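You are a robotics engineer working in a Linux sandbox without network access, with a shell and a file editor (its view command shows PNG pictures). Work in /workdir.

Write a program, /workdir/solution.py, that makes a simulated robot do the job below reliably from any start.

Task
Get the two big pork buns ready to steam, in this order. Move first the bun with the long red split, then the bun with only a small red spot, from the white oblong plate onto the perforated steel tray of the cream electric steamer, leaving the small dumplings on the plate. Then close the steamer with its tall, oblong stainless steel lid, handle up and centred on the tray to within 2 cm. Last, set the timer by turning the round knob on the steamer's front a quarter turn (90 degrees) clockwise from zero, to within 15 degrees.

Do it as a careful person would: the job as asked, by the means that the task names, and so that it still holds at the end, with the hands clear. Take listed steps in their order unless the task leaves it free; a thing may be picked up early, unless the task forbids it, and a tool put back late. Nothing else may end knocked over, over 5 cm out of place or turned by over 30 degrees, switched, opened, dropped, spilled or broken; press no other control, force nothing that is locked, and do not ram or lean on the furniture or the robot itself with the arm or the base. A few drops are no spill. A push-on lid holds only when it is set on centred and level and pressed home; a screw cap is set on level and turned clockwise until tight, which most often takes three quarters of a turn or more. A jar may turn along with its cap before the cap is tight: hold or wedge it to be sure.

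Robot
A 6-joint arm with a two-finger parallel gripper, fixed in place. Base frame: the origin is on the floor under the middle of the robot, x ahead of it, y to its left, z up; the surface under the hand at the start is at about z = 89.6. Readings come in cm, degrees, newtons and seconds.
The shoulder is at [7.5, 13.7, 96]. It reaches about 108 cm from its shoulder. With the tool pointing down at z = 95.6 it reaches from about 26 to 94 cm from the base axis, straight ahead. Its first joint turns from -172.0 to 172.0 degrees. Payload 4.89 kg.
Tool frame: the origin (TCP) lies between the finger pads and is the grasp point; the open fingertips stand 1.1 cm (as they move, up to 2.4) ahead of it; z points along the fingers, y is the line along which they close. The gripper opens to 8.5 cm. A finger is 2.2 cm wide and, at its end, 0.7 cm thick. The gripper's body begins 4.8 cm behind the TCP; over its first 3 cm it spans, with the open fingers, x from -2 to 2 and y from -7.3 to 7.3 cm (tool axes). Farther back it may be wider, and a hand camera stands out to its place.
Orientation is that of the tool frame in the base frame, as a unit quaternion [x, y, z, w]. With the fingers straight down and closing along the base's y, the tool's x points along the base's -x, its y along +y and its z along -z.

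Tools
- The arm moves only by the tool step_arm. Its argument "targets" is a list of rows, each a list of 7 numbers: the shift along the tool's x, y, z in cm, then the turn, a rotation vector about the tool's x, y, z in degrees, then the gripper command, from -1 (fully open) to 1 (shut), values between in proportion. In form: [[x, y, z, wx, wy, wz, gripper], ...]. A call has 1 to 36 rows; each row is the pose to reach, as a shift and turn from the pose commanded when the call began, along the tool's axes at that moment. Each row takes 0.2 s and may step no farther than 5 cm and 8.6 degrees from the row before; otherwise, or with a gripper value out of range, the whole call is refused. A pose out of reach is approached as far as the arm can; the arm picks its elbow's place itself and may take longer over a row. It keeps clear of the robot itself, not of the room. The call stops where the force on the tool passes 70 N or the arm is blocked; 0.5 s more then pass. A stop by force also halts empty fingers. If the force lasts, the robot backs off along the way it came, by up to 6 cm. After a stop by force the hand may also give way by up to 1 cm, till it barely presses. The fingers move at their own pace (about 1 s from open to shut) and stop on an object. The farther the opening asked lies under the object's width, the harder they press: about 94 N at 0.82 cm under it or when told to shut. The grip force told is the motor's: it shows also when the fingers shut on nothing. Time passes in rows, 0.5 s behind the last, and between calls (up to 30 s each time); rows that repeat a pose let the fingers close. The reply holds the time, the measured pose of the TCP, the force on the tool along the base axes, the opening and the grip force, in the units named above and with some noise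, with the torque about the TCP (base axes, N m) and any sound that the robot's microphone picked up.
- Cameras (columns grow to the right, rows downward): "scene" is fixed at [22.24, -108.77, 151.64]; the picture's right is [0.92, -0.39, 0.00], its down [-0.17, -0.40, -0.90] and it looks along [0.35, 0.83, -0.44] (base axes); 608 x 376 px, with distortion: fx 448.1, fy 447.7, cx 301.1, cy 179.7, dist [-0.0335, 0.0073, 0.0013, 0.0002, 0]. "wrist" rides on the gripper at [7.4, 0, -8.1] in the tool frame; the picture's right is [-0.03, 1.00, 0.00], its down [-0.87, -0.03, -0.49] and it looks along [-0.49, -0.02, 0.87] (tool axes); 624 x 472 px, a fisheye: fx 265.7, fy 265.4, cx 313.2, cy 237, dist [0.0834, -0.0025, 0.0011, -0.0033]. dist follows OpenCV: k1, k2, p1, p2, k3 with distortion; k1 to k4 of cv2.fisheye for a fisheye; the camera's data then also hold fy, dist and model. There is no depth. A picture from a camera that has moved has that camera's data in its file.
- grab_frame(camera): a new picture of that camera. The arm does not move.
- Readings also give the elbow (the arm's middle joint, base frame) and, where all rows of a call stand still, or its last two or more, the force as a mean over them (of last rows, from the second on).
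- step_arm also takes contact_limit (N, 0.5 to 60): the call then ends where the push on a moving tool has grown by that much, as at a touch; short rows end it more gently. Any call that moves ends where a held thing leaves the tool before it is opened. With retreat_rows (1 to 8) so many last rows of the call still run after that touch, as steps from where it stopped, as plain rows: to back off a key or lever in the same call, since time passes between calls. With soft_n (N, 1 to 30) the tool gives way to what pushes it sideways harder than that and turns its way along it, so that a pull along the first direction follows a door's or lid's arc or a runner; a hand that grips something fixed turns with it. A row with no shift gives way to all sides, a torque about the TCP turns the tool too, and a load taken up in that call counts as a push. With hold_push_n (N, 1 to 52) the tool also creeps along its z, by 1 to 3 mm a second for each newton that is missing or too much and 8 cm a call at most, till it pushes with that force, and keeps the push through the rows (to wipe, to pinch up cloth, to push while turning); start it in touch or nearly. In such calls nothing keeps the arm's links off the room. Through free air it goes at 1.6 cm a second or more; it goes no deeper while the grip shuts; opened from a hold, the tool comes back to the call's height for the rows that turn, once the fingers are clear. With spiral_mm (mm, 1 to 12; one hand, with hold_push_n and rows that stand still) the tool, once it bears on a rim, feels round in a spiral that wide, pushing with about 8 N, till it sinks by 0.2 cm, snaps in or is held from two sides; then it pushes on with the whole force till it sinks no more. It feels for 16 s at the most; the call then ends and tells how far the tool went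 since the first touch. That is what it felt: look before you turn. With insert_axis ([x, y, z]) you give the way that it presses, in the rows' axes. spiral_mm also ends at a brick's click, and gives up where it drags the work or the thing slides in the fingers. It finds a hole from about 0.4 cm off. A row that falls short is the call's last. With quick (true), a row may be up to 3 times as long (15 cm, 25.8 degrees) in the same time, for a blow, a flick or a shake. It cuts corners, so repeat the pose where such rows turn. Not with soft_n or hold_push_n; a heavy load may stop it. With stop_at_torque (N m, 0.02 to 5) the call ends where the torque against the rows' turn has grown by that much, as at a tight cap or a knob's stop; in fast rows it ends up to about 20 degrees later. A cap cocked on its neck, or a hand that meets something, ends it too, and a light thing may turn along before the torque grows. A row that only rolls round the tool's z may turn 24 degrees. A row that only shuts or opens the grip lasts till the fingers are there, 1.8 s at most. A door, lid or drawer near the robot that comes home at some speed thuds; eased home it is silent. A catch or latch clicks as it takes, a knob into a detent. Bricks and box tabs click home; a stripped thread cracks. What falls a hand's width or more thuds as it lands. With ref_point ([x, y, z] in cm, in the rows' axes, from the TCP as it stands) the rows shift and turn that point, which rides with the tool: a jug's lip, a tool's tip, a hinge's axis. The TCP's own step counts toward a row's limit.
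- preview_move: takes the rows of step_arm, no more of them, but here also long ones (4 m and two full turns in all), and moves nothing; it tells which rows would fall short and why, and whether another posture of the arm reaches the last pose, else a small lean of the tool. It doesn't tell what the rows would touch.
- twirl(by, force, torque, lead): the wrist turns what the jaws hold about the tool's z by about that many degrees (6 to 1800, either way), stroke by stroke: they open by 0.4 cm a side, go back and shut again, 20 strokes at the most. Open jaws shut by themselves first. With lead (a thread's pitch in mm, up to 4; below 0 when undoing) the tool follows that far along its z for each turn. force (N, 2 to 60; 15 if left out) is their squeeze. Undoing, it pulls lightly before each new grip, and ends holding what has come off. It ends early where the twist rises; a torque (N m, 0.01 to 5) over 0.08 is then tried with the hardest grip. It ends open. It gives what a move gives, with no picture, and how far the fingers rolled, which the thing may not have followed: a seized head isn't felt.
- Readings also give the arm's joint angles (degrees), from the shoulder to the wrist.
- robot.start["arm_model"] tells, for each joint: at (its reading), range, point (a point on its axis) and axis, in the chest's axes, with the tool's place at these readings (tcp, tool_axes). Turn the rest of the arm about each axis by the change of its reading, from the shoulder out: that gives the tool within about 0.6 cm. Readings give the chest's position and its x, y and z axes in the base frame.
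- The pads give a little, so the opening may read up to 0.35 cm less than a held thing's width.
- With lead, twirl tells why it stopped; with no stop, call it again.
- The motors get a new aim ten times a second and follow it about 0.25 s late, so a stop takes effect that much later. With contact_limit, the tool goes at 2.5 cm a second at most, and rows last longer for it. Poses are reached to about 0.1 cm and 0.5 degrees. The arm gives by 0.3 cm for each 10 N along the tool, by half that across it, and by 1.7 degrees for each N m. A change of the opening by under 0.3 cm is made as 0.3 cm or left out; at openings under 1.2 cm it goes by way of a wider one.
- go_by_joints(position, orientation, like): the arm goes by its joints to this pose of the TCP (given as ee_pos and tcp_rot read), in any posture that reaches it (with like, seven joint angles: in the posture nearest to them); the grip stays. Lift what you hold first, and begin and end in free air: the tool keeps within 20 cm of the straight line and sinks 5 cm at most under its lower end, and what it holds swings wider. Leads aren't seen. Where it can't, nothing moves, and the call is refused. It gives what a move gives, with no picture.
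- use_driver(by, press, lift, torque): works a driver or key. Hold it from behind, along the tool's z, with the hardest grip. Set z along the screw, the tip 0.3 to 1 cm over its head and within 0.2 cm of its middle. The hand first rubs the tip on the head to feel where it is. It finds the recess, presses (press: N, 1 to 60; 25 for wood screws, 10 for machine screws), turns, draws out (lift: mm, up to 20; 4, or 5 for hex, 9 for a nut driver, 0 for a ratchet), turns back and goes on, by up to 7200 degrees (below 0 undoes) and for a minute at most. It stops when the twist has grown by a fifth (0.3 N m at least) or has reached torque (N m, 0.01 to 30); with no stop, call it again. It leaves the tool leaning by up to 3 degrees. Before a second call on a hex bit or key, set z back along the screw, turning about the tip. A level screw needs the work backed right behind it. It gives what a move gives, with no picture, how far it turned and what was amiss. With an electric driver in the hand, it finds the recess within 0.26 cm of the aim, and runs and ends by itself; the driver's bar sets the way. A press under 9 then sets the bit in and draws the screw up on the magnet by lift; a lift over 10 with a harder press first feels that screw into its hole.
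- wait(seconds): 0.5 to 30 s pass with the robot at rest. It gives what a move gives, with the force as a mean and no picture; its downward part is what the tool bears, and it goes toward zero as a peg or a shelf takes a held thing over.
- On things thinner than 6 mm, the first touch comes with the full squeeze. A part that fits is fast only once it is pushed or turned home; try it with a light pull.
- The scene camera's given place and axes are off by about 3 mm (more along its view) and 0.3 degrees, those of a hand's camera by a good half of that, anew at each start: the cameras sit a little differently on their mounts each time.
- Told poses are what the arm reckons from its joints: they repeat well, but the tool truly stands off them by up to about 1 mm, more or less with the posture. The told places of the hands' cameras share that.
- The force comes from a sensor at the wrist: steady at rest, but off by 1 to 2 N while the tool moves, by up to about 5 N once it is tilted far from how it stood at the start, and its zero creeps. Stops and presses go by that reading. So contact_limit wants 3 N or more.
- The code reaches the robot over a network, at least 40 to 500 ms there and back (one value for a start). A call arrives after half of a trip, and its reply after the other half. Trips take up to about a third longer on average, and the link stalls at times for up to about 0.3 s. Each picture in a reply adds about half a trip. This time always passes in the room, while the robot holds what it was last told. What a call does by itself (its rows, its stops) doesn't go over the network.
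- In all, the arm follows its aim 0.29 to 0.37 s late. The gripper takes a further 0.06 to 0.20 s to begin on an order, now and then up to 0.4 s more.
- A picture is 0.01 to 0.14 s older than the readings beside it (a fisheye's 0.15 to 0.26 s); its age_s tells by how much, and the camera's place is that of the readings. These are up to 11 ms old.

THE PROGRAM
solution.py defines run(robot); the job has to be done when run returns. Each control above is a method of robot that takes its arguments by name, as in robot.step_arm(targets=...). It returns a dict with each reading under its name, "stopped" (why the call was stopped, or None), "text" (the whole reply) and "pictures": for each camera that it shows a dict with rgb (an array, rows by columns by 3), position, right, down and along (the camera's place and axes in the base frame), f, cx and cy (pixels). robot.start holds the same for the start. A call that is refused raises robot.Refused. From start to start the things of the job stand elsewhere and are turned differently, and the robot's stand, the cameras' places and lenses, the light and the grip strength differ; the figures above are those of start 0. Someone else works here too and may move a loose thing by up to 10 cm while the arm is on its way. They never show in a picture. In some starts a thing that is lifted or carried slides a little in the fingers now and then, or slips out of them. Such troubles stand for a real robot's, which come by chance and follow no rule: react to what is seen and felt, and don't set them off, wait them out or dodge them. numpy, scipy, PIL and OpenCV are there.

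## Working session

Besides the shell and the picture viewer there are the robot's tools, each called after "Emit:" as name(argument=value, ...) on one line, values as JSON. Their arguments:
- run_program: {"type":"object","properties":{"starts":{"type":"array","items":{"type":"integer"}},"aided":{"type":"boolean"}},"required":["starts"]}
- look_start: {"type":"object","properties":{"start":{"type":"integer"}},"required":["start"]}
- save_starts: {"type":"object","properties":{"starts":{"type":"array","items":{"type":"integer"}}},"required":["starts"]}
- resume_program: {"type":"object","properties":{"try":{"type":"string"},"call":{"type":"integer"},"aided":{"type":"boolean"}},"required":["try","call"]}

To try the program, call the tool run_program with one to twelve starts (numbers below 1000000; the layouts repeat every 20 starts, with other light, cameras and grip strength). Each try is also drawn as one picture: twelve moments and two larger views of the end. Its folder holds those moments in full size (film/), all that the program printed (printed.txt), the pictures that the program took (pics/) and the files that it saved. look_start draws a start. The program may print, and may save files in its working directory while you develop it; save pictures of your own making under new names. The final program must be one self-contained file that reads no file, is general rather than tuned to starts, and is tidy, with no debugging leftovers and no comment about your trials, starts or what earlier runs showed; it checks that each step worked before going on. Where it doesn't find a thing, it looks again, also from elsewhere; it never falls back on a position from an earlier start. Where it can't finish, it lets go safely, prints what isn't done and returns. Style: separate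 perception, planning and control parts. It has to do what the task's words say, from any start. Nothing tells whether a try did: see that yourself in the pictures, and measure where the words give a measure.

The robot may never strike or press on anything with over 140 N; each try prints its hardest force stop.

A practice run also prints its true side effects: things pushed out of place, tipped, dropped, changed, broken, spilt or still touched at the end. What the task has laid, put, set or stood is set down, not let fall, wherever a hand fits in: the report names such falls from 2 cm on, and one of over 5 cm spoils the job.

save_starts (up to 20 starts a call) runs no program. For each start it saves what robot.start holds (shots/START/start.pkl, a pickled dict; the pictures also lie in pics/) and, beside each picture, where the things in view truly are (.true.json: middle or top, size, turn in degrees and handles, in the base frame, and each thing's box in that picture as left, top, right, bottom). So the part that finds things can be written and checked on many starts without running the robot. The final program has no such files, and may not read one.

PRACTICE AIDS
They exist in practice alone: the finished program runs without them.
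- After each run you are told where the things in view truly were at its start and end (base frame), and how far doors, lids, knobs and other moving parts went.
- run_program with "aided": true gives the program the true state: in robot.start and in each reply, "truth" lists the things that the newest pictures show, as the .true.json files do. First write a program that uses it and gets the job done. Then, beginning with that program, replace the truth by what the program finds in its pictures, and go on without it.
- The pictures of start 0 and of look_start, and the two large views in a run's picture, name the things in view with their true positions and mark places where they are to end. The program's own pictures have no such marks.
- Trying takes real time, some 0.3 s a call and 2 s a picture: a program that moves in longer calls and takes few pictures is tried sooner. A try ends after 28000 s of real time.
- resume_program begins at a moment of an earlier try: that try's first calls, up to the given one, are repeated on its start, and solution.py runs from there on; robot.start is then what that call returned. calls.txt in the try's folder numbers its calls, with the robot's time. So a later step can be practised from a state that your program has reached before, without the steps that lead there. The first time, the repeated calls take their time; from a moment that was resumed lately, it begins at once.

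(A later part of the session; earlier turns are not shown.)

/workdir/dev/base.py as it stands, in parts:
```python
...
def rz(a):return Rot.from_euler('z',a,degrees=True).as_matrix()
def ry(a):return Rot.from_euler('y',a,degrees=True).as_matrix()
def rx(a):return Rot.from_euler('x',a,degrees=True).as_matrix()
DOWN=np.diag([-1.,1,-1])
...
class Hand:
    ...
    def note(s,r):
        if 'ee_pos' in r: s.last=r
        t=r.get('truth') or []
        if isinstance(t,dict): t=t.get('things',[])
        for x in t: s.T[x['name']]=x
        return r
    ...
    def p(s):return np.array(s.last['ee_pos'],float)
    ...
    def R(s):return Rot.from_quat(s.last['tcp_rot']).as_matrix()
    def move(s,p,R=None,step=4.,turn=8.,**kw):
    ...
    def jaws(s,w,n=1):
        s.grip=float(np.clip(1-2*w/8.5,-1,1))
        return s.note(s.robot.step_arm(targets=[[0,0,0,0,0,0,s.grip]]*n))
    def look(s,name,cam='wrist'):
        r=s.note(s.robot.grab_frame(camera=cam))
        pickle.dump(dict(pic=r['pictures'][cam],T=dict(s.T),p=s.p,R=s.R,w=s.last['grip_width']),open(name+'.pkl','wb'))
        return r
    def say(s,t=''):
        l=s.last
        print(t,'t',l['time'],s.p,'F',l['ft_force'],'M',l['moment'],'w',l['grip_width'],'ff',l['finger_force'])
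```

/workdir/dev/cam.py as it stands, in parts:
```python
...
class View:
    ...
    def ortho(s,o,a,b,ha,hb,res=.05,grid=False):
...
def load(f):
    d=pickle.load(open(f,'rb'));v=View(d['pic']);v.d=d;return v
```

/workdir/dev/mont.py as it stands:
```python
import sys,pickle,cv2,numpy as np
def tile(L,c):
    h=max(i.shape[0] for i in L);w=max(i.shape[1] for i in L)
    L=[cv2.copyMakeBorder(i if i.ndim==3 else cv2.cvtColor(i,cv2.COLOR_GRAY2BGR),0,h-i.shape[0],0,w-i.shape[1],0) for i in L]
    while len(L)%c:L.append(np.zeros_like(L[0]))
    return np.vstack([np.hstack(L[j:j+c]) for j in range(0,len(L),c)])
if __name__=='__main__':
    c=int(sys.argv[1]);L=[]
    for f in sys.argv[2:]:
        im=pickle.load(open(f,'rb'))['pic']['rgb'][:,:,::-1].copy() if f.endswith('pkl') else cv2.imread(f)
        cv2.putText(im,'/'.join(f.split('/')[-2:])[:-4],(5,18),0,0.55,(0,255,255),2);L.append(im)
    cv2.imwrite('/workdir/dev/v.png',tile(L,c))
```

View /workdir/dev/v.png

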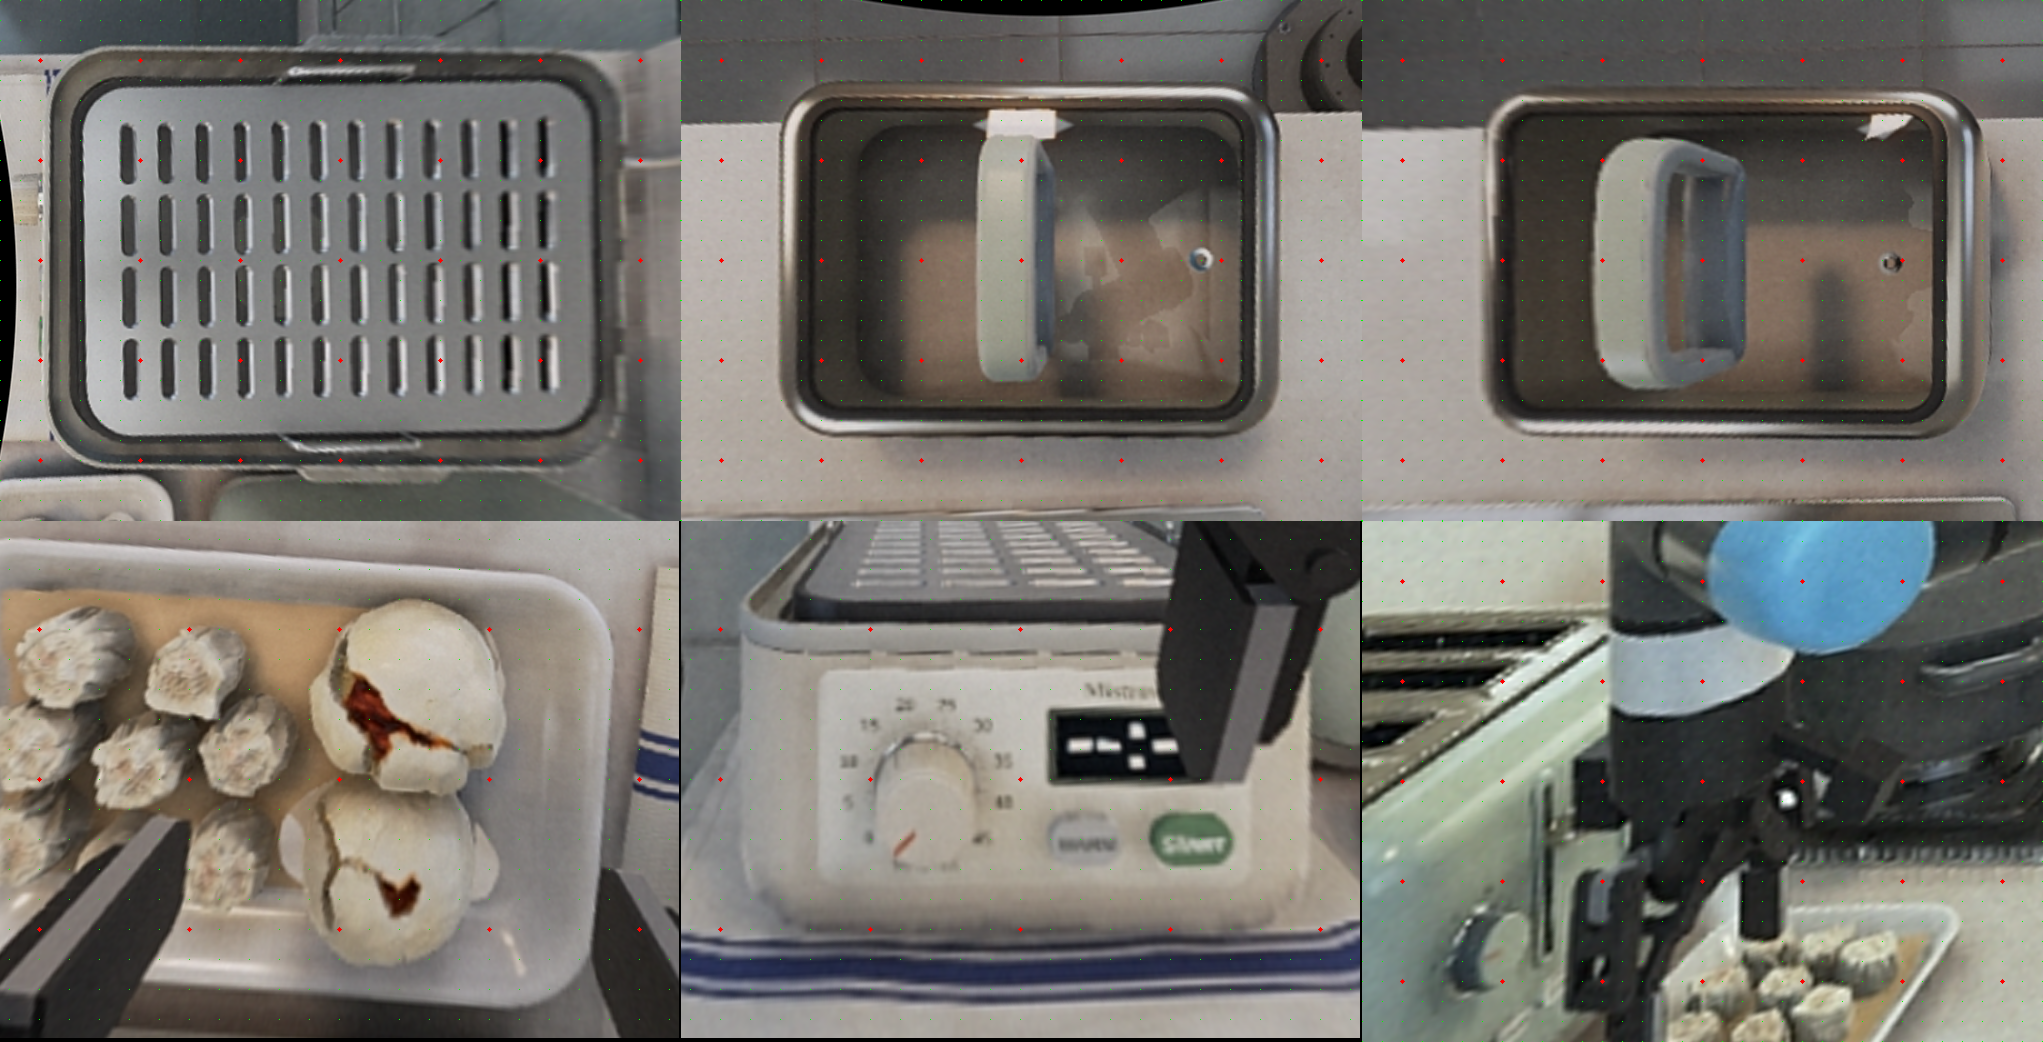

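```bash
cd /workdir/dev; cat > t2.py <<'E'
from cam import *;from base import *;from mont import tile
L=[]
for i in (1,3,6):
    s=pickle.load(open(f'../shots/{i}/start.pkl','rb'));v=View(s['pictures']['scene'])
    L.append(v.ortho(np.array(s['ee_pos'])+[0,0,9],[1,0,0],[0,0,-1],13,13,.06,1))
cv2.imwrite('/workdir/dev/v.png',tile(L,3))
for i in range(20):
    s=pickle.load(open(f'../shots/{i}/start.pkl','rb'));v=View(s['pictures']['wrist']);R=Rot.from_quat(s['tcp_rot']).as_matrix()
    print(R.T@(v.pos-s['ee_pos']),R.T@v.axes[2],end=' | ' if i%2==0 else '\n')
E
python3 t2.py
```

```text
[ 7.26 -0.01 -8.  ] [-0.49 -0.02  0.87] | [ 7.8   0.3  -8.14] [-0.38 -0.01  0.92]
[ 7.83  0.22 -8.44] [-0.37 -0.02  0.93] | [ 7.53 -0.29 -8.25] [-0.45 -0.01  0.89]
[ 8.09  0.35 -8.55] [-0.42 -0.03  0.91] | [ 7.94  0.24 -8.34] [-0.48 -0.04  0.87]
[ 7.59 -0.04 -8.28] [-0.41  0.06  0.91] | [ 7.99  0.56 -8.47] [-0.37  0.01  0.93]
[ 7.8   0.01 -7.96] [-0.38  0.03  0.92] | [ 7.76 -0.38 -8.19] [-0.4  -0.    0.92]
[ 8.14  0.3  -8.41] [-0.4   0.04  0.91] | [ 7.57 -0.03 -8.18] [-0.44  0.06  0.9 ]
[ 7.88  0.17 -8.39] [-0.42 -0.06  0.9 ] | [ 8.09 -0.46 -8.21] [-0.48  0.04  0.87]
[ 8.22  0.29 -8.45] [-0.43  0.01  0.9 ] | [ 8.13 -0.19 -8.3 ] [-0.47  0.02  0.88]
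[ 7.45 -0.31 -8.33] [-0.4  -0.05  0.92] | [ 7.74 -0.42 -8.52] [-0.41 -0.03  0.91]
[ 8.28 -0.32 -8.44] [-0.38  0.    0.93] | [ 8.3  -0.44 -8.57] [-0.49  0.01  0.87]
```

View /workdir/dev/v.png

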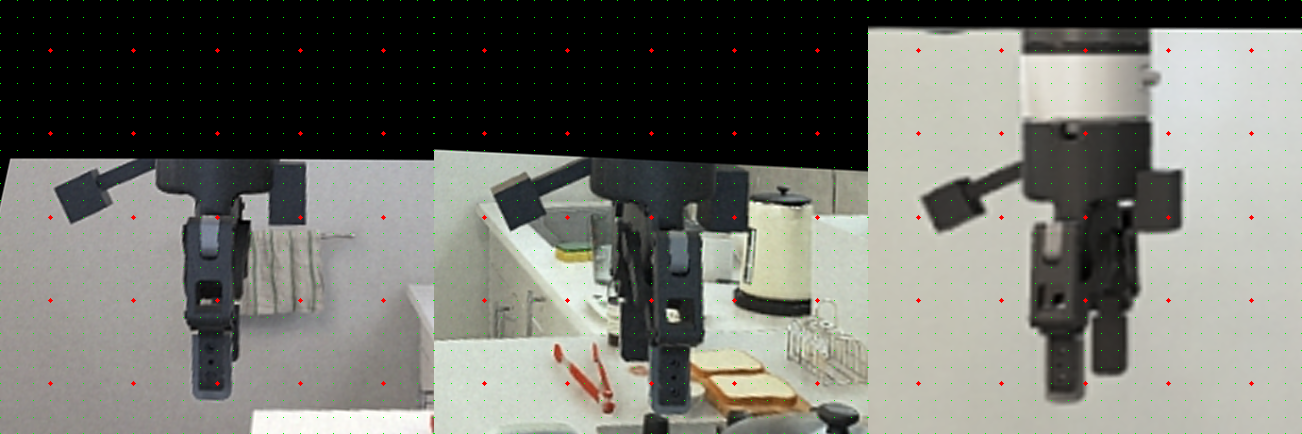

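```bash
cd /workdir; cat dev/base.py - > solution.py <<'E'
def run(robot):
    h=Hand(robot);T=h.T
    h.move([62,-25,128],DOWN);h.look('over')
    k=T['steamer timer knob']; yaw=np.degrees(np.arctan2(k['axis'][1],k['axis'][0])); Z=rz(yaw)
    t=T['steaming tray']; t=np.array(t.get('top',t.get('centre')))
    kn=np.array(k['centre'])
    for name,tilt,w0,off in (('split pork bun',0,7.2,2.5),('round pork bun',12,6.6,-4.5)):
        b=np.array(T[name]['centre']);R=Z@ry(-tilt)@DOWN
        h.move([b[0]-2,b[1],114],R)
        h.move(b-7*R[:,2],R);h.look(name[:5]+'0')
        b=np.array(T[name]['centre']);print(T[name])
        h.jaws(w0)
        h.move(b+[0,0,1.0],R,step=1,contact_limit=5);h.say('down')
        w=w0
        for i in range(9):
            w-=.32;h.jaws(w);h.say('ask %.2f'%w)
            if h.last['finger_force']>3:break
        h.look(name[:5]+'1')
        h.move(h.p-5*R[:,2],step=1);h.say('up');h.look(name[:5]+'2');print(T[name])
        h.move([b[0]-3,b[1],t[2]+8],R,step=2)
        R=Z@ry(-tilt)@DOWN
        g=t+Z@[off,0,2.7]
        h.move(t+Z@[-9,0,8],R,step=2)
        h.move(g+[0,0,2],R,step=2);h.look(name[:5]+'3');print(T[name]);h.say()
        h.move(g+[0,0,-.5],R,step=.3,contact_limit=3);h.say('placed');print(h.last['text'][-200:])
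        h.jaws(w0+.3)
        h.move(h.p+[-2,0,9]);h.look(name[:5]+'4');print(T[name])
    N='stainless steel steamer lid'
    h.move([62,-25,128],DOWN);h.look('over2')
    for d in (14,5,3):
        L=T[N]; l=np.array(L['handles'][0]); ly=L['yaw']
        R=rz(ly-90)@ry(-20)@DOWN
        h.move(l-d*R[:,2],R);h.look('lid%d'%d)
    h.jaws(5)
    h.move(l-.5*R[:,2],R,step=1,contact_limit=6);h.say('at handle')
    h.jaws(0,2);h.say('shut');h.look('lidg');print(T[N])
    h.move(h.p+[0,0,4],R,step=1);h.say('lift');h.look('lidup');print(T[N])
    top=t[2]+16.8-1+7
    h.move([*h.p[:2],top],R,step=2);h.say('lift');h.look('slidup','scene');print(T[N])
    R=Z@ry(-20)@DOWN
    h.move([*(t+Z@[-22,0,0])[:2],top],R,step=2.5,turn=4);h.say('front');h.look('lidfront');print(T[N])
    h.move([*(t+Z@[-5,0,0])[:2],top],R,step=2);h.say('over');h.look('lidover');print(T[N])
    h.move([*t[:2],top-3],R,step=1);h.say('over');h.look('lidover2');print(T[N]);h.look('slidover','scene')
    e=t-T[N]['centre'];e[2]=0
    h.move(h.p+e,R)
    h.move(h.p+[0,0,-6],R,step=.3,contact_limit=8);h.say('seated');h.look('lidseat');print(T[N])
    h.jaws(5,2);h.move(h.p-6*R[:,2]+[-1,0,0],R);h.look('lidoff');print(T[N]);h.look('slidoff','scene')
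    h.move(t+Z@[-30,0,24],Z@DOWN);print(h.last['text'])
E
```

```text
(no output)
```

Emit:
run_program(starts=[3], aided=true)

```text
start 3: the program ran to its end; ended at 135 s after 83 calls; force stops 0; side effects: none; picture: runs/003_start3/film.png
truly, at the start (base frame, cm): split pork bun middle [63.9, -34.7, 91.4]; steaming tray top [82.3, -13.6, 101.8], turned 84.0 degrees; round pork bun middle [69.7, -35.5, 91.2]; stainless steel steamer lid middle [36.7, -71.0, 97.7], turned -7.0 degrees; steamer timer knob middle [66.9, -8.2, 96.4], turned to 0.0 degrees (shut 0.0, open 270.0); start button middle [66.7, -17.0, 94.6], slid to -0.0 (shut 0.0, open 0.2); keep-warm button middle [67.1, -13.5, 94.6], slid to -0.0 (shut 0.0, open 0.2)
truly, at the end (base frame, cm): split pork bun middle [84.8, -14.0, 103.4]; steaming tray top [82.3, -13.6, 101.8], turned 84.0 degrees; round pork bun middle [78.0, -13.1, 103.3]; stainless steel steamer lid middle [36.6, -71.1, 97.7], turned -7.0 degrees; steamer timer knob middle [66.9, -8.2, 96.4], turned to 0.0 degrees (shut 0.0, open 270.0); keep-warm button middle [67.1, -13.5, 94.6], slid to -0.0 (shut 0.0, open 0.2); start button middle [66.7, -17.0, 94.6], slid to -0.0 (shut 0.0, open 0.2); steaming tray middle [82.3, -13.6, 101.9], turned 84.0 degrees; food steamer middle [82.2, -13.6, 95.4], turned -97.0 degrees; left browning dial middle [76.3, -36.0, 99.9], turned to 48.0 degrees (shut 0.0, open 240.0)
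truly, parts that move: steamer timer knob turns from 0 (shut) to 270 (open) degrees: 0 at the start, 0 to 0 on the way, 0 at the end; start button slides from 0 (shut) to 2 (open) mm: -0 at the start, -0 to -0 on the way, -0 at the end; keep-warm button slides from 0 (shut) to 2 (open) mm: -0 at the start, -0 to -0 on the way, -0 at the end; left browning dial turns from 0 (shut) to 240 (open) degrees: 48 at the start, 48 to 48 on the way, 48 at the end; left reheat button slides from 0 (shut) to 2 (open) mm: -0 at the start, -0 to -0 on the way, -0 at the end; left frozen button slides from 0 (shut) to 2 (open) mm: -0 at the start, -0 to -0 on the way, -0 at the end; left toaster lever slides from 0 (shut) to 64 (open) mm: -0 at the start, -0 to -0 on the way, -0 at the end; left stop button slides from 0 (shut) to 2 (open) mm: -0 at the start, -0 to -0 on the way, -0 at the end
M [-0.06, -0.11, 0.02] w 0.0 ff 16.8
{'name': 'stainless steel steamer lid', 'centre': [36.6, -71.1, 97.7], 'size': [20.2, 28.2, 17.2], 'yaw': -7.0, 'tilt': 0, 'foot_top_z': [89.1, 106.3], 'handles': [[36.6, -71.1, 105.9]]}
lift t 103.4 [ 36.82 -70.07 112.52] F [-0.1, 0.4, -0.4] M [-0.1, -0.02, 0.01] w 0.0 ff 17.2
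{'name': 'stainless steel steamer lid', 'centre': [36.6, -71.1, 97.7], 'size': [20.2, 28.2, 17.2], 'yaw': -7.0, 'tilt': 0, 'foot_top_z': [89.1, 106.3], 'handles': [[36.6, -71.1, 105.9]]}
lift t 106.3 [ 36.84 -70.1  124.64] F [0.2, 0.4, -0.4] M [-0.09, 0.01, 0.0] w 0.0 ff 16.9
{'name': 'stainless steel steamer lid', 'centre': [36.6, -71.1, 97.7], 'size': [20.2, 28.2, 17.2], 'yaw': -7.0, 'tilt': 0, 'foot_top_z': [89.1, 106.3], 'handles': [[36.6, -71.1, 105.9]]}
front t 113.0 [ 60.55 -10.97 124.45] F [-0.3, -0.5, -0.1] M [0.07, -0.07, 0.05] w 0.0 ff 17.3
{'name': 'stainless steel steamer lid', 'centre': [36.6, -71.1, 97.7], 'size': [20.2, 28.2, 17.2], 'yaw': -7.0, 'tilt': 0, 'foot_top_z': [89.1, 106.3], 'handles': [[36.6, -71.1, 105.9]]}
over t 116.2 [ 77.42 -12.97 124.77] F [-0.4, -0.3, 0.1] M [0.02, -0.08, 0.03] w 0.0 ff 17.2
{'name': 'stainless steel steamer lid', 'centre': [36.6, -71.1, 97.7], 'size': [20.2, 28.2, 17.2], 'yaw': -7.0, 'tilt': 0, 'foot_top_z': [89.1, 106.3], 'handles': [[36.6, -71.1, 105.9]]}
over t 118.9 [ 82.28 -13.56 121.69] F [-0.2, -0.2, 0.4] M [0.01, -0.04, 0.04] w 0.0 ff 17.0
{'name': 'stainless steel steamer lid', 'centre': [36.6, -71.1, 97.7], 'size': [20.2, 28.2, 17.2], 'yaw': -7.0, 'tilt': 0, 'foot_top_z': [89.1, 106.3], 'handles': [[36.6, -71.1, 105.9]]}
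seated t 127.0 [ 93.15   0.21 115.58] F [-0.4, 0.1, 0.7] M [-0.01, -0.05, 0.03] w 0.0 ff 16.9
{'name': 'stainless steel steamer lid', 'centre': [36.6, -71.1, 97.7], 'size': [20.2, 28.2, 17.2], 'yaw': -7.0, 'tilt': 0, 'foot_top_z': [89.1, 106.3], 'handles': [[36.6, -71.1, 105.9]]}
{'name': 'stainless steel steamer lid', 'centre': [36.6, -71.1, 97.7], 'size': [20.2, 28.2, 17.2], 'yaw': -7.0, 'tilt': 0, 'foot_top_z': [89.1, 106.3], 'handles': [[36.6, -71.1, 105.9]]}
time: 134.7
ee_pos: [52.53, -9.86, 125.93]
tcp_rot: [0.059, 0.998, -0.001, 0.001]
ft_force: [0.0, 0.2, 0.2]
moment: [-0.04, 0.0, 0.01]
grip_width: 5.0
finger_force: 0.0
joint angles: [-28.3, -2.5, 0.0, 75.1, 72.8, 90.1, -21.6]
elbow: [4.69, 1.5, 138.51]
joints allow a turn about the tool's z of: [190.0, -150.0]
chest position: [0.01, -0.0, 95.99]
chest axes: [[1.0, 0.0, 0.0], [0.0, 1.0, 0.0], [0.0, 0.0, 1.0]]
```

```bash
cd /workdir/runs/003_start3; head -48 printed.txt | sed -e "s/'corners.*'top_z/top/; s/'size.*'yaw/yaw/; s/'foot.*//" | cut -c1-150;  python3 ../../dev/mont.py 3 {split1,split2,round1,lid3,lidg,lidup}.pkl
```

```text
{'name': 'split pork bun', 'centre': [63.9, -34.7, 91.4], top': 93.4}
down t 11.7 [ 63.89 -34.66  92.42] F [-0.2, 0.0, 0.4] M [0.0, -0.03, 0.02] w 7.24 ff 0.0
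ask 6.88 t 13.6 [ 63.89 -34.67  92.41] F [-0.3, 0.2, 0.2] M [-0.02, -0.06, 0.02] w 6.92 ff 0.0
ask 6.56 t 15.4 [ 63.89 -34.67  92.42] F [-0.2, 0.3, 0.2] M [-0.06, -0.03, 0.02] w 6.64 ff 0.1
ask 6.24 t 17.3 [ 63.89 -34.67  92.42] F [-0.5, 0.2, 0.3] M [-0.04, -0.06, 0.02] w 6.24 ff 0.2
ask 5.92 t 18.7 [ 63.89 -34.67  92.42] F [-0.2, 0.2, 0.5] M [-0.05, -0.04, 0.02] w 5.84 ff 0.8
ask 5.60 t 20.1 [ 63.89 -34.67  92.43] F [-0.4, 0.2, 0.6] M [-0.04, -0.07, 0.02] w 5.56 ff 1.0
ask 5.28 t 21.4 [ 63.89 -34.67  92.44] F [-0.3, 0.1, 0.7] M [-0.03, -0.05, 0.02] w 5.32 ff 0.7
ask 4.96 t 22.8 [ 63.89 -34.67  92.45] F [-0.1, 0.1, 0.6] M [-0.03, -0.02, 0.02] w 4.96 ff 0.9
ask 4.64 t 24.2 [ 63.89 -34.67  92.47] F [-0.2, 0.2, 0.8] M [-0.05, -0.04, 0.02] w 4.64 ff 0.7
ask 4.32 t 25.6 [ 63.88 -34.69  92.44] F [-0.3, 0.3, 0.8] M [-0.05, -0.05, 0.02] w 4.32 ff 2.0
up t 28.1 [ 63.85 -34.65  97.45] F [-0.2, -0.2, -0.5] M [0.02, -0.04, -0.01] w 4.28 ff 1.2
{'name': 'split pork bun', 'centre': [63.9, -34.7, 96.2], top': 98.3}
{'name': 'split pork bun', 'centre': [84.8, -14.0, 105.2], top': 107.3}
 t 36.9 [ 84.75 -13.94 106.57] F [0.1, 0.3, -0.3] M [-0.08, 0.0, 0.01] w 4.28 ff 1.0
placed t 40.1 [ 84.81 -13.92 104.26] F [-0.1, -0.1, 2.1] M [0.0, -0.02, 0.02] w 4.32 ff 1.1
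2.6]
elbow: [34.19, -9.41, 126.41]
joints allow a turn about the tool's z of: [180.0, -160.0]
chest position: [-0.0, -0.0, 95.99]
chest axes: [[1.0, 0.0, 0.0001], [0.0, 1.0, 0.0], [-0.0001, 0.0, 1.0]]
{'name': 'split pork bun', 'centre': [84.8, -14.0, 103.4], top': 105.5}
{'name': 'round pork bun', 'centre': [69.7, -35.5, 91.2], top': 93.2}
down t 53.3 [ 69.7  -35.47  92.21] F [-0.2, 0.2, 1.5] M [-0.02, -0.02, 0.03] w 6.6 ff 0.6
ask 6.28 t 55.2 [ 69.69 -35.47  92.23] F [-0.2, 0.4, 1.3] M [-0.04, -0.02, 0.03] w 6.32 ff 0.1
ask 5.96 t 57.1 [ 69.68 -35.46  92.2 ] F [-0.2, 0.5, 1.3] M [-0.05, -0.03, 0.02] w 6.0 ff 0.0
ask 5.64 t 59.0 [ 69.67 -35.46  92.23] F [-0.3, 0.2, 0.9] M [-0.01, -0.06, 0.03] w 5.44 ff 0.3
ask 5.32 t 61.0 [ 69.65 -35.45  92.15] F [-0.1, 0.2, 1.3] M [-0.02, -0.02, 0.04] w 5.36 ff 0.3
ask 5.00 t 62.4 [ 69.64 -35.45  92.18] F [-0.1, 0.2, 1.4] M [-0.03, 0.0, 0.04] w 5.0 ff 0.8
ask 4.68 t 63.8 [ 69.67 -35.49  92.23] F [-0.3, 0.2, 0.9] M [-0.03, -0.05, 0.03] w 4.64 ff 0.5
ask 4.36 t 65.2 [ 69.66 -35.48  92.25] F [-0.2, 0.0, 0.8] M [0.01, -0.04, 0.04] w 4.4 ff 1.4
ask 4.04 t 66.5 [ 69.64 -35.53  92.24] F [-0.3, -1.8, 3.0] M [-0.07, 0.0, 0.04] w 4.12 ff 2.5
ask 3.72 t 67.9 [ 69.67 -35.51  92.27] F [-0.1, -1.6, 2.9] M [-0.08, -0.03, 0.04] w 3.76 ff 2.2
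up t 70.6 [ 68.66 -35.39  97.06] F [-0.2, -0.2, -0.4] M [0.03, -0.05, 0.02] w 3.68 ff 1.6
{'name': 'round pork bun', 'centre': [68.7, -35.4, 96.0], top': 98.1}
{'name': 'round pork bun', 'centre': [77.9, -13.2, 105.5], top': 107.6}
 t 78.4 [ 77.83 -13.1  106.64] F [-0.3, 0.0, -0.4] M [-0.01, -0.06, 0.02] w 3.68 ff 0.9
stopped stopped in row 9: the force on the tool changed by as much as was asked; the commanded pose now lies on the row's line, as far along as the to
placed t 81.8 [ 77.87 -13.04 104.33] F [0.2, 0.0, 1.3] M [0.0, 0.0, 0.04] w 3.68 ff 1.1
[[1.0, 0.0, 0.0], [0.0, 1.0, 0.0], [0.0, 0.0, 1.0]]
stopped in row 9: the force on the tool changed by as much as was asked; the commanded pose now lies on the row's line, as far along as the tool got
{'name': 'round pork bun', 'centre': [78.0, -13.1, 103.3], top': 105.3}
stopped stopped in row 2: the force on the tool changed by as much as was asked; the commanded pose now lies on the row's line, as far along as the to
at handle t 99.0 [ 36.84 -70.08 108.56] F [-0.2, 0.2, 1.5] M [-0.06, -0.04, 0.01] w 5.0 ff 0.3
shut t 101.2 [ 36.94 -69.98 108.79] F [2.9, 1.3, 5.3] M [-0.06, -0.11, 0.02] w 0.0 ff 16.8
{'name': 'stainless steel steamer lid', 'centre': [36.6, -71.1, 97.7], yaw': -7.0, 'tilt': 0, 
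lift t 103.4 [ 36.82 -70.07 112.52] F [-0.1, 0.4, -0.4] M [-0.1, -0.02, 0.01] w 0.0 ff 17.2
{'name': 'stainless steel steamer lid', 'centre': [36.6, -71.1, 97.7], yaw': -7.0, 'tilt': 0, 
```

View /workdir/dev/v.png

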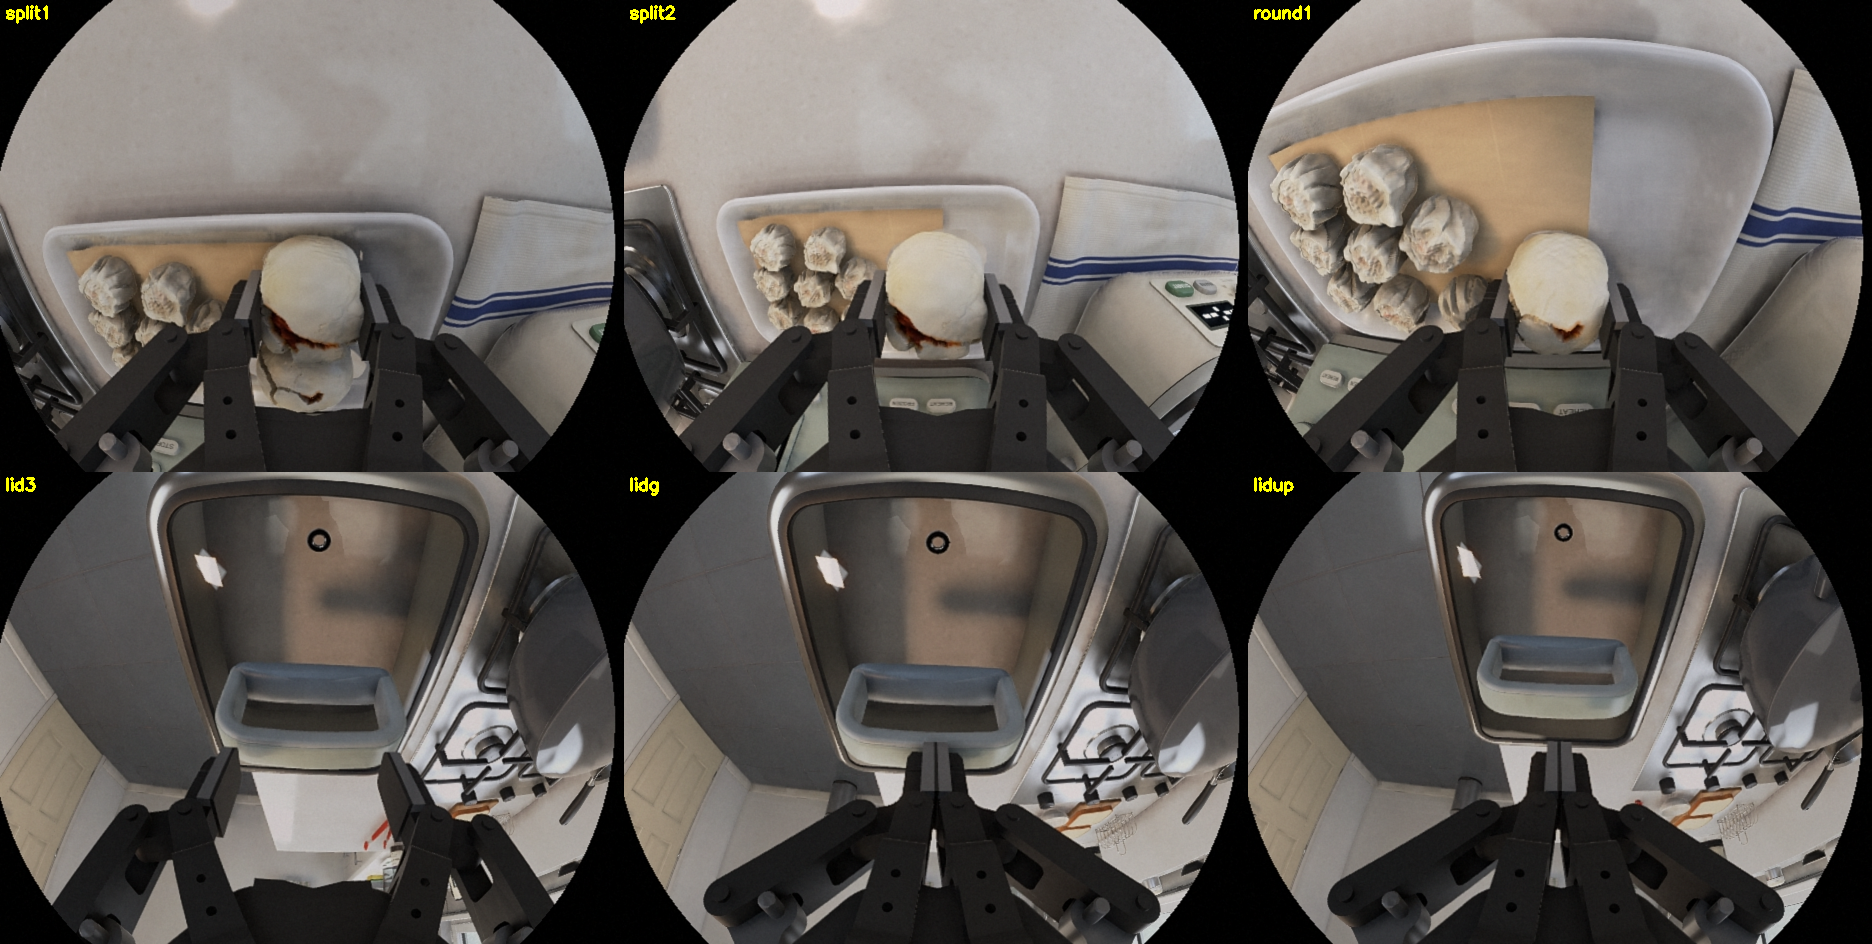

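```bash
cd /workdir; sed -n 48,58p runs/003_start3/calls.txt; cat dev/base.py - > solution.py <<'E'
def S(t):return {k:v for k,v in t.items() if k in('centre','yaw','tilt','now','handles')}
def run(robot):
    h=Hand(robot);T=h.T
    if 'ee_pos' not in h.last: h.note(robot.wait(seconds=.5))
    h.move([62,-25,128],DOWN);h.look('over');h.look('s','scene')
    k=T['steamer timer knob']; yaw=np.degrees(np.arctan2(k['axis'][1],k['axis'][0])); Z=rz(yaw)
    t=T['steaming tray']; t=np.array(t.get('top',t.get('centre')))
    kn=np.array(k['centre'])
    N='stainless steel steamer lid'
    G=ry(-20)@rz(90)@DOWN
    for d in (14,4):
        L=T[N]; l=np.array(L['handles'][0]); ly=L['yaw']
        R=rz(ly-90)@G
        h.move(l-d*R[:,2],R);h.look('lid%d'%d)
    h.jaws(5)
    h.move(l-0*R[:,2],R,step=1,contact_limit=6);h.say('at handle')
    h.jaws(0,2);h.say('shut');h.look('lidg');print(S(T[N]))
    h.move(h.p+[0,0,4],R,step=1);h.say('lift');h.look('lidup');print(S(T[N]))
    top=t[2]+16.8-1+7
    h.move([*h.p[:2],top],R,step=2);h.say('lift');h.look('slidup','scene');print(S(T[N]))
    R=Z@G
    h.move([*(t+Z@[-22,0,0])[:2],top],R,step=2.5,turn=4);h.say('front');h.look('lidfront');print(S(T[N]))
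    h.move([*(t+Z@[-5,0,0])[:2],top],R,step=2);h.say('over');h.look('lidover');print(S(T[N]))
    h.move([*t[:2],top-3],R,step=1);h.say('over');h.look('lidover2');print(S(T[N]));h.look('slidover','scene')
    e=t-T[N]['centre'];e[2]=0
    h.move(h.p+np.clip(e,-3,3),R)
    h.move(h.p+[0,0,-6],R,step=.3,contact_limit=8);h.say('seated');h.look('lidseat');print(S(T[N]))
    h.jaws(5,2);h.move(h.p-6*R[:,2],R);h.look('lidoff');print(S(T[N]));h.look('slidoff','scene')
    h.move(t+Z@[-30,0,24],Z@DOWN);print(h.last['joint angles'])
E
```

```text
48 78.7 s grab_frame
49 81.8 s step_arm
50 83.6 s step_arm
51 85.2 s step_arm
52 85.5 s grab_frame
53 87.8 s step_arm
54 88.1 s grab_frame
55 91.9 s step_arm
56 92.2 s grab_frame
57 93.9 s step_arm
58 94.2 s grab_frame
```

Emit:
resume_program(try="003_start3", call=53, aided=true)

```text
start 3: the program ran to its end; ended at 135 s after 30 calls; force stops 0; side effects: none; picture: runs/004_start3/film.png
truly, at the start (base frame, cm): split pork bun middle [63.9, -34.7, 91.4]; steaming tray top [82.3, -13.6, 101.8], turned 84.0 degrees; round pork bun middle [69.7, -35.5, 91.2]; stainless steel steamer lid middle [36.7, -71.0, 97.7], turned -7.0 degrees; steamer timer knob middle [66.9, -8.2, 96.4], turned to 0.0 degrees (shut 0.0, open 270.0); start button middle [66.7, -17.0, 94.6], slid to -0.0 (shut 0.0, open 0.2); keep-warm button middle [67.1, -13.5, 94.6], slid to -0.0 (shut 0.0, open 0.2)
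truly, at the end (base frame, cm): split pork bun middle [84.9, -14.0, 103.4]; stainless steel steamer lid middle [82.6, -13.7, 109.4], turned 83.0 degrees; steamer timer knob middle [66.9, -8.2, 96.4], turned to 0.0 degrees (shut 0.0, open 270.0); keep-warm button middle [67.1, -13.5, 94.6], slid to -0.0 (shut 0.0, open 0.2); start button middle [66.7, -17.0, 94.6], slid to -0.0 (shut 0.0, open 0.2); steaming tray middle [82.3, -13.6, 101.8], turned 84.0 degrees; food steamer middle [82.2, -13.6, 95.3], turned -97.0 degrees; left browning dial middle [76.3, -36.0, 99.9], turned to 48.0 degrees (shut 0.0, open 240.0)
truly, parts that move: steamer timer knob turns from 0 (shut) to 270 (open) degrees: 0 at the start, 0 to 0 on the way, 0 at the end; start button slides from 0 (shut) to 2 (open) mm: -0 at the start, -0 to -0 on the way, -0 at the end; keep-warm button slides from 0 (shut) to 2 (open) mm: -0 at the start, -0 to -0 on the way, -0 at the end; left browning dial turns from 0 (shut) to 240 (open) degrees: 48 at the start, 48 to 48 on the way, 48 at the end; left reheat button slides from 0 (shut) to 2 (open) mm: -0 at the start, -0 to -0 on the way, -0 at the end; left frozen button slides from 0 (shut) to 2 (open) mm: -0 at the start, -0 to -0 on the way, -0 at the end; left toaster lever slides from 0 (shut) to 64 (open) mm: -0 at the start, -0 to -0 on the way, -0 at the end; left stop button slides from 0 (shut) to 2 (open) mm: -0 at the start, -0 to -0 on the way, -0 at the end
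at handle t 101.0 [ 36.75 -71.03 105.97] F [0.0, 0.5, 0.2] M [-0.07, -0.02, 0.02] w 5.0 ff 0.1
shut t 103.0 [ 36.76 -71.   105.95] F [0.1, 1.8, 0.3] M [0.09, -0.01, 0.08] w 2.24 ff 20.7
{'centre': [36.7, -71.0, 97.7], 'yaw': -7.0, 'tilt': 0, 'handles': [[36.7, -71.0, 105.9]]}
lift t 105.3 [ 36.69 -71.02 109.83] F [-0.2, 0.3, -10.9] M [-0.07, -0.03, 0.02] w 2.24 ff 20.8
{'centre': [36.6, -70.9, 101.6], 'yaw': -7.0, 'tilt': 1, 'handles': [[36.6, -71.1, 109.8]]}
lift t 108.4 [ 36.76 -71.1  124.8 ] F [-0.2, 0.1, -10.6] M [-0.08, -0.03, 0.03] w 2.24 ff 20.5
{'centre': [36.7, -70.9, 116.5], 'yaw': -7.0, 'tilt': 2, 'handles': [[36.7, -71.2, 124.7]]}
front t 115.1 [ 60.54 -10.96 124.6 ] F [-0.7, -0.3, -10.2] M [0.05, -0.15, 0.04] w 2.24 ff 20.8
{'centre': [60.2, -11.0, 116.3], 'yaw': 83.0, 'tilt': 3, 'handles': [[60.6, -11.1, 124.5]]}
over t 118.3 [ 77.34 -12.92 124.71] F [-0.6, -0.4, -10.3] M [0.03, -0.14, 0.04] w 2.24 ff 20.7
{'centre': [77.0, -13.0, 116.4], 'yaw': 83.0, 'tilt': 3, 'handles': [[77.4, -13.0, 124.6]]}
over t 120.9 [ 82.32 -13.57 121.7 ] F [-0.5, -0.3, -10.5] M [0.01, -0.12, 0.04] w 2.24 ff 20.4
{'centre': [82.0, -13.6, 113.4], 'yaw': 83.0, 'tilt': 3, 'handles': [[82.4, -13.7, 121.6]]}
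stopped stopped in row 17: the force on the tool changed by as much as was asked; the commanded pose now lies on the row's line, as far along as the tool got
seated t 127.3 [ 82.59 -13.61 117.76] F [-0.6, -0.5, -6.3] M [-0.08, -0.27, 0.05] w 2.24 ff 20.6
{'centre': [82.7, -13.7, 109.4], 'yaw': 83.0, 'tilt': 0, 'handles': [[82.7, -13.7, 117.6]]}
{'centre': [82.6, -13.7, 109.4], 'yaw': 83.0, 'tilt': 0, 'handles': [[82.6, -13.7, 117.6]]}
[-28.4, -2.2, 0.0, 74.7, 72.3, 90.1, -21.5]
```

```bash
cd /workdir; tail -1 runs/004_start3/calls.txt; cat dev/base.py - > solution.py <<'E'
def S(t):return {k:v for k,v in t.items() if k in('centre','yaw','tilt','now')}
def run(robot):
    h=Hand(robot);T=h.T
    h.jaws(5.5)
    h.look('over')
    N='steamer timer knob'
    k=T[N]; yaw=np.degrees(np.arctan2(k['axis'][1],k['axis'][0])); Z=rz(yaw)
    kn=np.array(k['centre'])
    R=Z@ry(-80)@rz(180)@DOWN
    p=kn+Z@[-14,0,14]
    j=list(h.last['joint angles'])
    try:
        r=h.note(robot.go_by_joints(position=list(map(float,p)),orientation=list(map(float,Rot.from_matrix(R).as_quat())),like=[j[0],0,0,120,20,-90,0]));print(r['text'])
    except robot.Refused as e:
        print('refused',e);return
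    h.look('k14');h.look('sk14','scene')
    h.move(kn+Z@[-10,0,2],R);h.look('k10');print(h.last['joint angles'])
    h.move(kn+Z@[-4.5,0,0],R);h.look('k4');print(h.last['joint angles']);h.look('sk4','scene')
    def pose(a,d):
        Q=Z@rx(a);return kn+Q@[-d,0,0.15],Q@ry(-80)@rz(180)@DOWN
    h.move(*pose(-45,4.5),contact_limit=5);h.say('rolled');h.look('sroll','scene')
    h.move(*pose(-45,1.6),step=.5,contact_limit=5);h.say('in')
    for w in (3.8,3.4,3.0,2.6):
        h.jaws(w);h.say('w%g'%w)
    h.look('kg');print(S(T[N]))
    for a in (-30,-15,0,15,30,45):
        h.move(*pose(a,1.6),turn=4);h.say('a%d'%a);h.look('ka%d'%a);print(S(T[N]))
    h.jaws(5.5);h.move(*pose(45,4.5));h.move(*pose(0,4.5));h.look('kend');print(S(T[N]))
    robot.wait(seconds=20);h.look('kend2');print(S(T[N]))
E
```

```text
83 135.2 s step_arm
```

Emit:
resume_program(try="004_start3", call=83, aided=true)

```text
start 3: the program ran to its end; ended at 198 s after 36 calls; force stops 0; side effects: none; picture: runs/005_start3/film.png
truly, at the start (base frame, cm): split pork bun middle [63.9, -34.7, 91.4]; steaming tray top [82.3, -13.6, 101.8], turned 84.0 degrees; round pork bun middle [69.7, -35.5, 91.2]; stainless steel steamer lid middle [36.7, -71.0, 97.7], turned -7.0 degrees; steamer timer knob middle [66.9, -8.2, 96.4], turned to 0.0 degrees (shut 0.0, open 270.0); start button middle [66.7, -17.0, 94.6], slid to -0.0 (shut 0.0, open 0.2); keep-warm button middle [67.1, -13.5, 94.6], slid to -0.0 (shut 0.0, open 0.2)
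truly, at the end (base frame, cm): split pork bun middle [84.9, -13.9, 103.4]; stainless steel steamer lid middle [82.7, -13.6, 109.4], turned 83.0 degrees; steamer timer knob middle [67.0, -8.1, 96.4], turned to 90.5 degrees (shut 0.0, open 270.0); keep-warm button middle [67.2, -13.4, 94.6], slid to -0.0 (shut 0.0, open 0.2); start button middle [66.8, -16.8, 94.6], slid to -0.0 (shut 0.0, open 0.2); food steamer middle [82.3, -13.6, 95.3], turned -97.0 degrees; steaming tray middle [82.3, -13.6, 101.8], turned 84.0 degrees; blue-striped tea towel middle [85.1, -13.3, 89.2], its own corners [[62.8, 3.5, 89.2], [63.0, 2.9, 89.3], [110.6, -2.0, 89.3], [110.5, -1.8, 89.2]], 51% lying open; top left unit drawer middle [56.0, -22.7, 76.1], slid to 0.0 (shut 0.0, open 47.5); left reheat button middle [76.9, -35.1, 94.3], slid to -0.0 (shut 0.0, open 0.2); left browning dial middle [76.3, -36.0, 99.9], turned to 48.0 degrees (shut 0.0, open 240.0); oblong dumpling plate middle [66.8, -39.5, 90.2], turned -94.0 degrees; shumai dumpling middle [65.9, -40.0, 90.8]; left frozen button middle [76.8, -38.3, 94.3], slid to -0.0 (shut 0.0, open 0.2); shumai dumpling middle [69.8, -40.9, 90.7]; shumai dumpling middle [63.3, -41.9, 90.8]
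truly, parts that move: steamer timer knob turns from 0 (shut) to 270 (open) degrees: 0 at the start, 0 to 90.6 on the way, 90.5 at the end; start button slides from 0 (shut) to 2 (open) mm: -0 at the start, -0 to -0 on the way, -0 at the end; keep-warm button slides from 0 (shut) to 2 (open) mm: -0 at the start, -0 to -0 on the way, -0 at the end; left browning dial turns from 0 (shut) to 240 (open) degrees: 48 at the start, 48 to 48 on the way, 48 at the end; left reheat button slides from 0 (shut) to 2 (open) mm: -0 at the start, -0 to -0 on the way, -0 at the end; left frozen button slides from 0 (shut) to 2 (open) mm: -0 at the start, -0 to -0 on the way, -0 at the end; left toaster lever slides from 0 (shut) to 64 (open) mm: -0 at the start, -0 to -0 on the way, -0 at the end; left stop button slides from 0 (shut) to 2 (open) mm: -0 at the start, -0 to -0 on the way, -0 at the end
time: 141.0
ee_pos: [52.96, -6.52, 110.44]
tcp_rot: [0.763, -0.046, 0.643, 0.037]
ft_force: [-0.9, -0.3, 1.4]
moment: [0.02, 0.16, 0.08]
grip_width: 5.52
finger_force: 0.0
joint angles: [-43.7, -22.3, 0.0, 128.6, 4.0, -53.7, -7.2]
elbow: [-5.21, 11.59, 135.3]
chest position: [0.01, -0.0, 95.99]
chest axes: [[1.0, 0.0, 0.0], [0.0, 1.0, 0.0], [0.0, 0.0, 1.0]]
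[-37.8, -4.3, 0.0, 135.8, 29.6, -59.6, -6.2]
[-31.9, 6.2, 0.0, 129.2, 34.6, -65.8, -4.4]
rolled t 148.6 [62.46 -7.61 96.55] F [-1.2, -0.8, 1.5] M [0.04, 0.16, 0.19] w 5.52 ff 0.1
in t 151.2 [65.33 -7.91 96.47] F [-1.4, -0.4, 1.5] M [0.01, 0.17, 0.14] w 5.52 ff 0.0
w3.8 t 152.8 [65.33 -7.92 96.47] F [-1.6, -0.2, 1.5] M [0.03, 0.16, 0.12] w 3.8 ff 0.0
w3.4 t 154.2 [65.33 -7.92 96.47] F [-1.4, -0.3, 1.5] M [0.02, 0.16, 0.12] w 3.4 ff 0.1
w3 t 155.6 [65.27 -7.96 96.56] F [-3.0, -1.4, 4.3] M [0.03, 0.14, 0.15] w 3.08 ff 1.8
w2.6 t 157.0 [65.28 -7.95 96.55] F [-4.5, -1.6, 4.7] M [0.04, 0.18, 0.15] w 3.08 ff 19.5
{'centre': [67.0, -8.1, 96.4], 'now': 0.3}
a-30 t 159.2 [65.27 -7.98 96.61] F [-3.4, -1.6, 5.0] M [-0.06, -0.06, 0.04] w 3.08 ff 20.6
{'centre': [66.9, -8.1, 96.4], 'now': 15.4}
a-15 t 161.5 [65.28 -8.   96.58] F [-5.1, -3.7, 6.8] M [-0.07, 0.07, -0.12] w 3.08 ff 20.5
{'centre': [67.0, -8.1, 96.4], 'now': 30.3}
a0 t 163.7 [65.26 -8.05 96.61] F [-5.8, -3.8, 6.4] M [-0.07, -0.04, -0.12] w 3.08 ff 20.5
{'centre': [67.0, -8.1, 96.4], 'now': 45.8}
a15 t 165.9 [65.24 -8.13 96.55] F [-8.0, -4.0, 9.4] M [-0.07, 0.11, -0.35] w 3.08 ff 20.1
{'centre': [67.0, -8.1, 96.3], 'now': 60.2}
a30 t 168.2 [65.36 -8.01 96.48] F [-5.3, -3.8, 7.3] M [-0.06, 0.02, -0.08] w 3.08 ff 20.7
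{'centre': [67.1, -8.0, 96.4], 'now': 76.1}
a45 t 170.4 [65.34 -8.05 96.45] F [-4.5, -2.6, 7.4] M [-0.1, 0.14, -0.1] w 3.08 ff 20.1
{'centre': [67.1, -8.0, 96.4], 'now': 90.6}
{'centre': [67.0, -8.1, 96.4], 'now': 90.5}
{'centre': [67.0, -8.1, 96.4], 'now': 90.5}
```

```bash
cd /workdir/runs; python3 ../dev/mont.py 3 004_start3/{lid4,lidover2,lidoff}.pkl 005_start3/{k10,kend,sroll}.pkl
```

```text
(no output)
```

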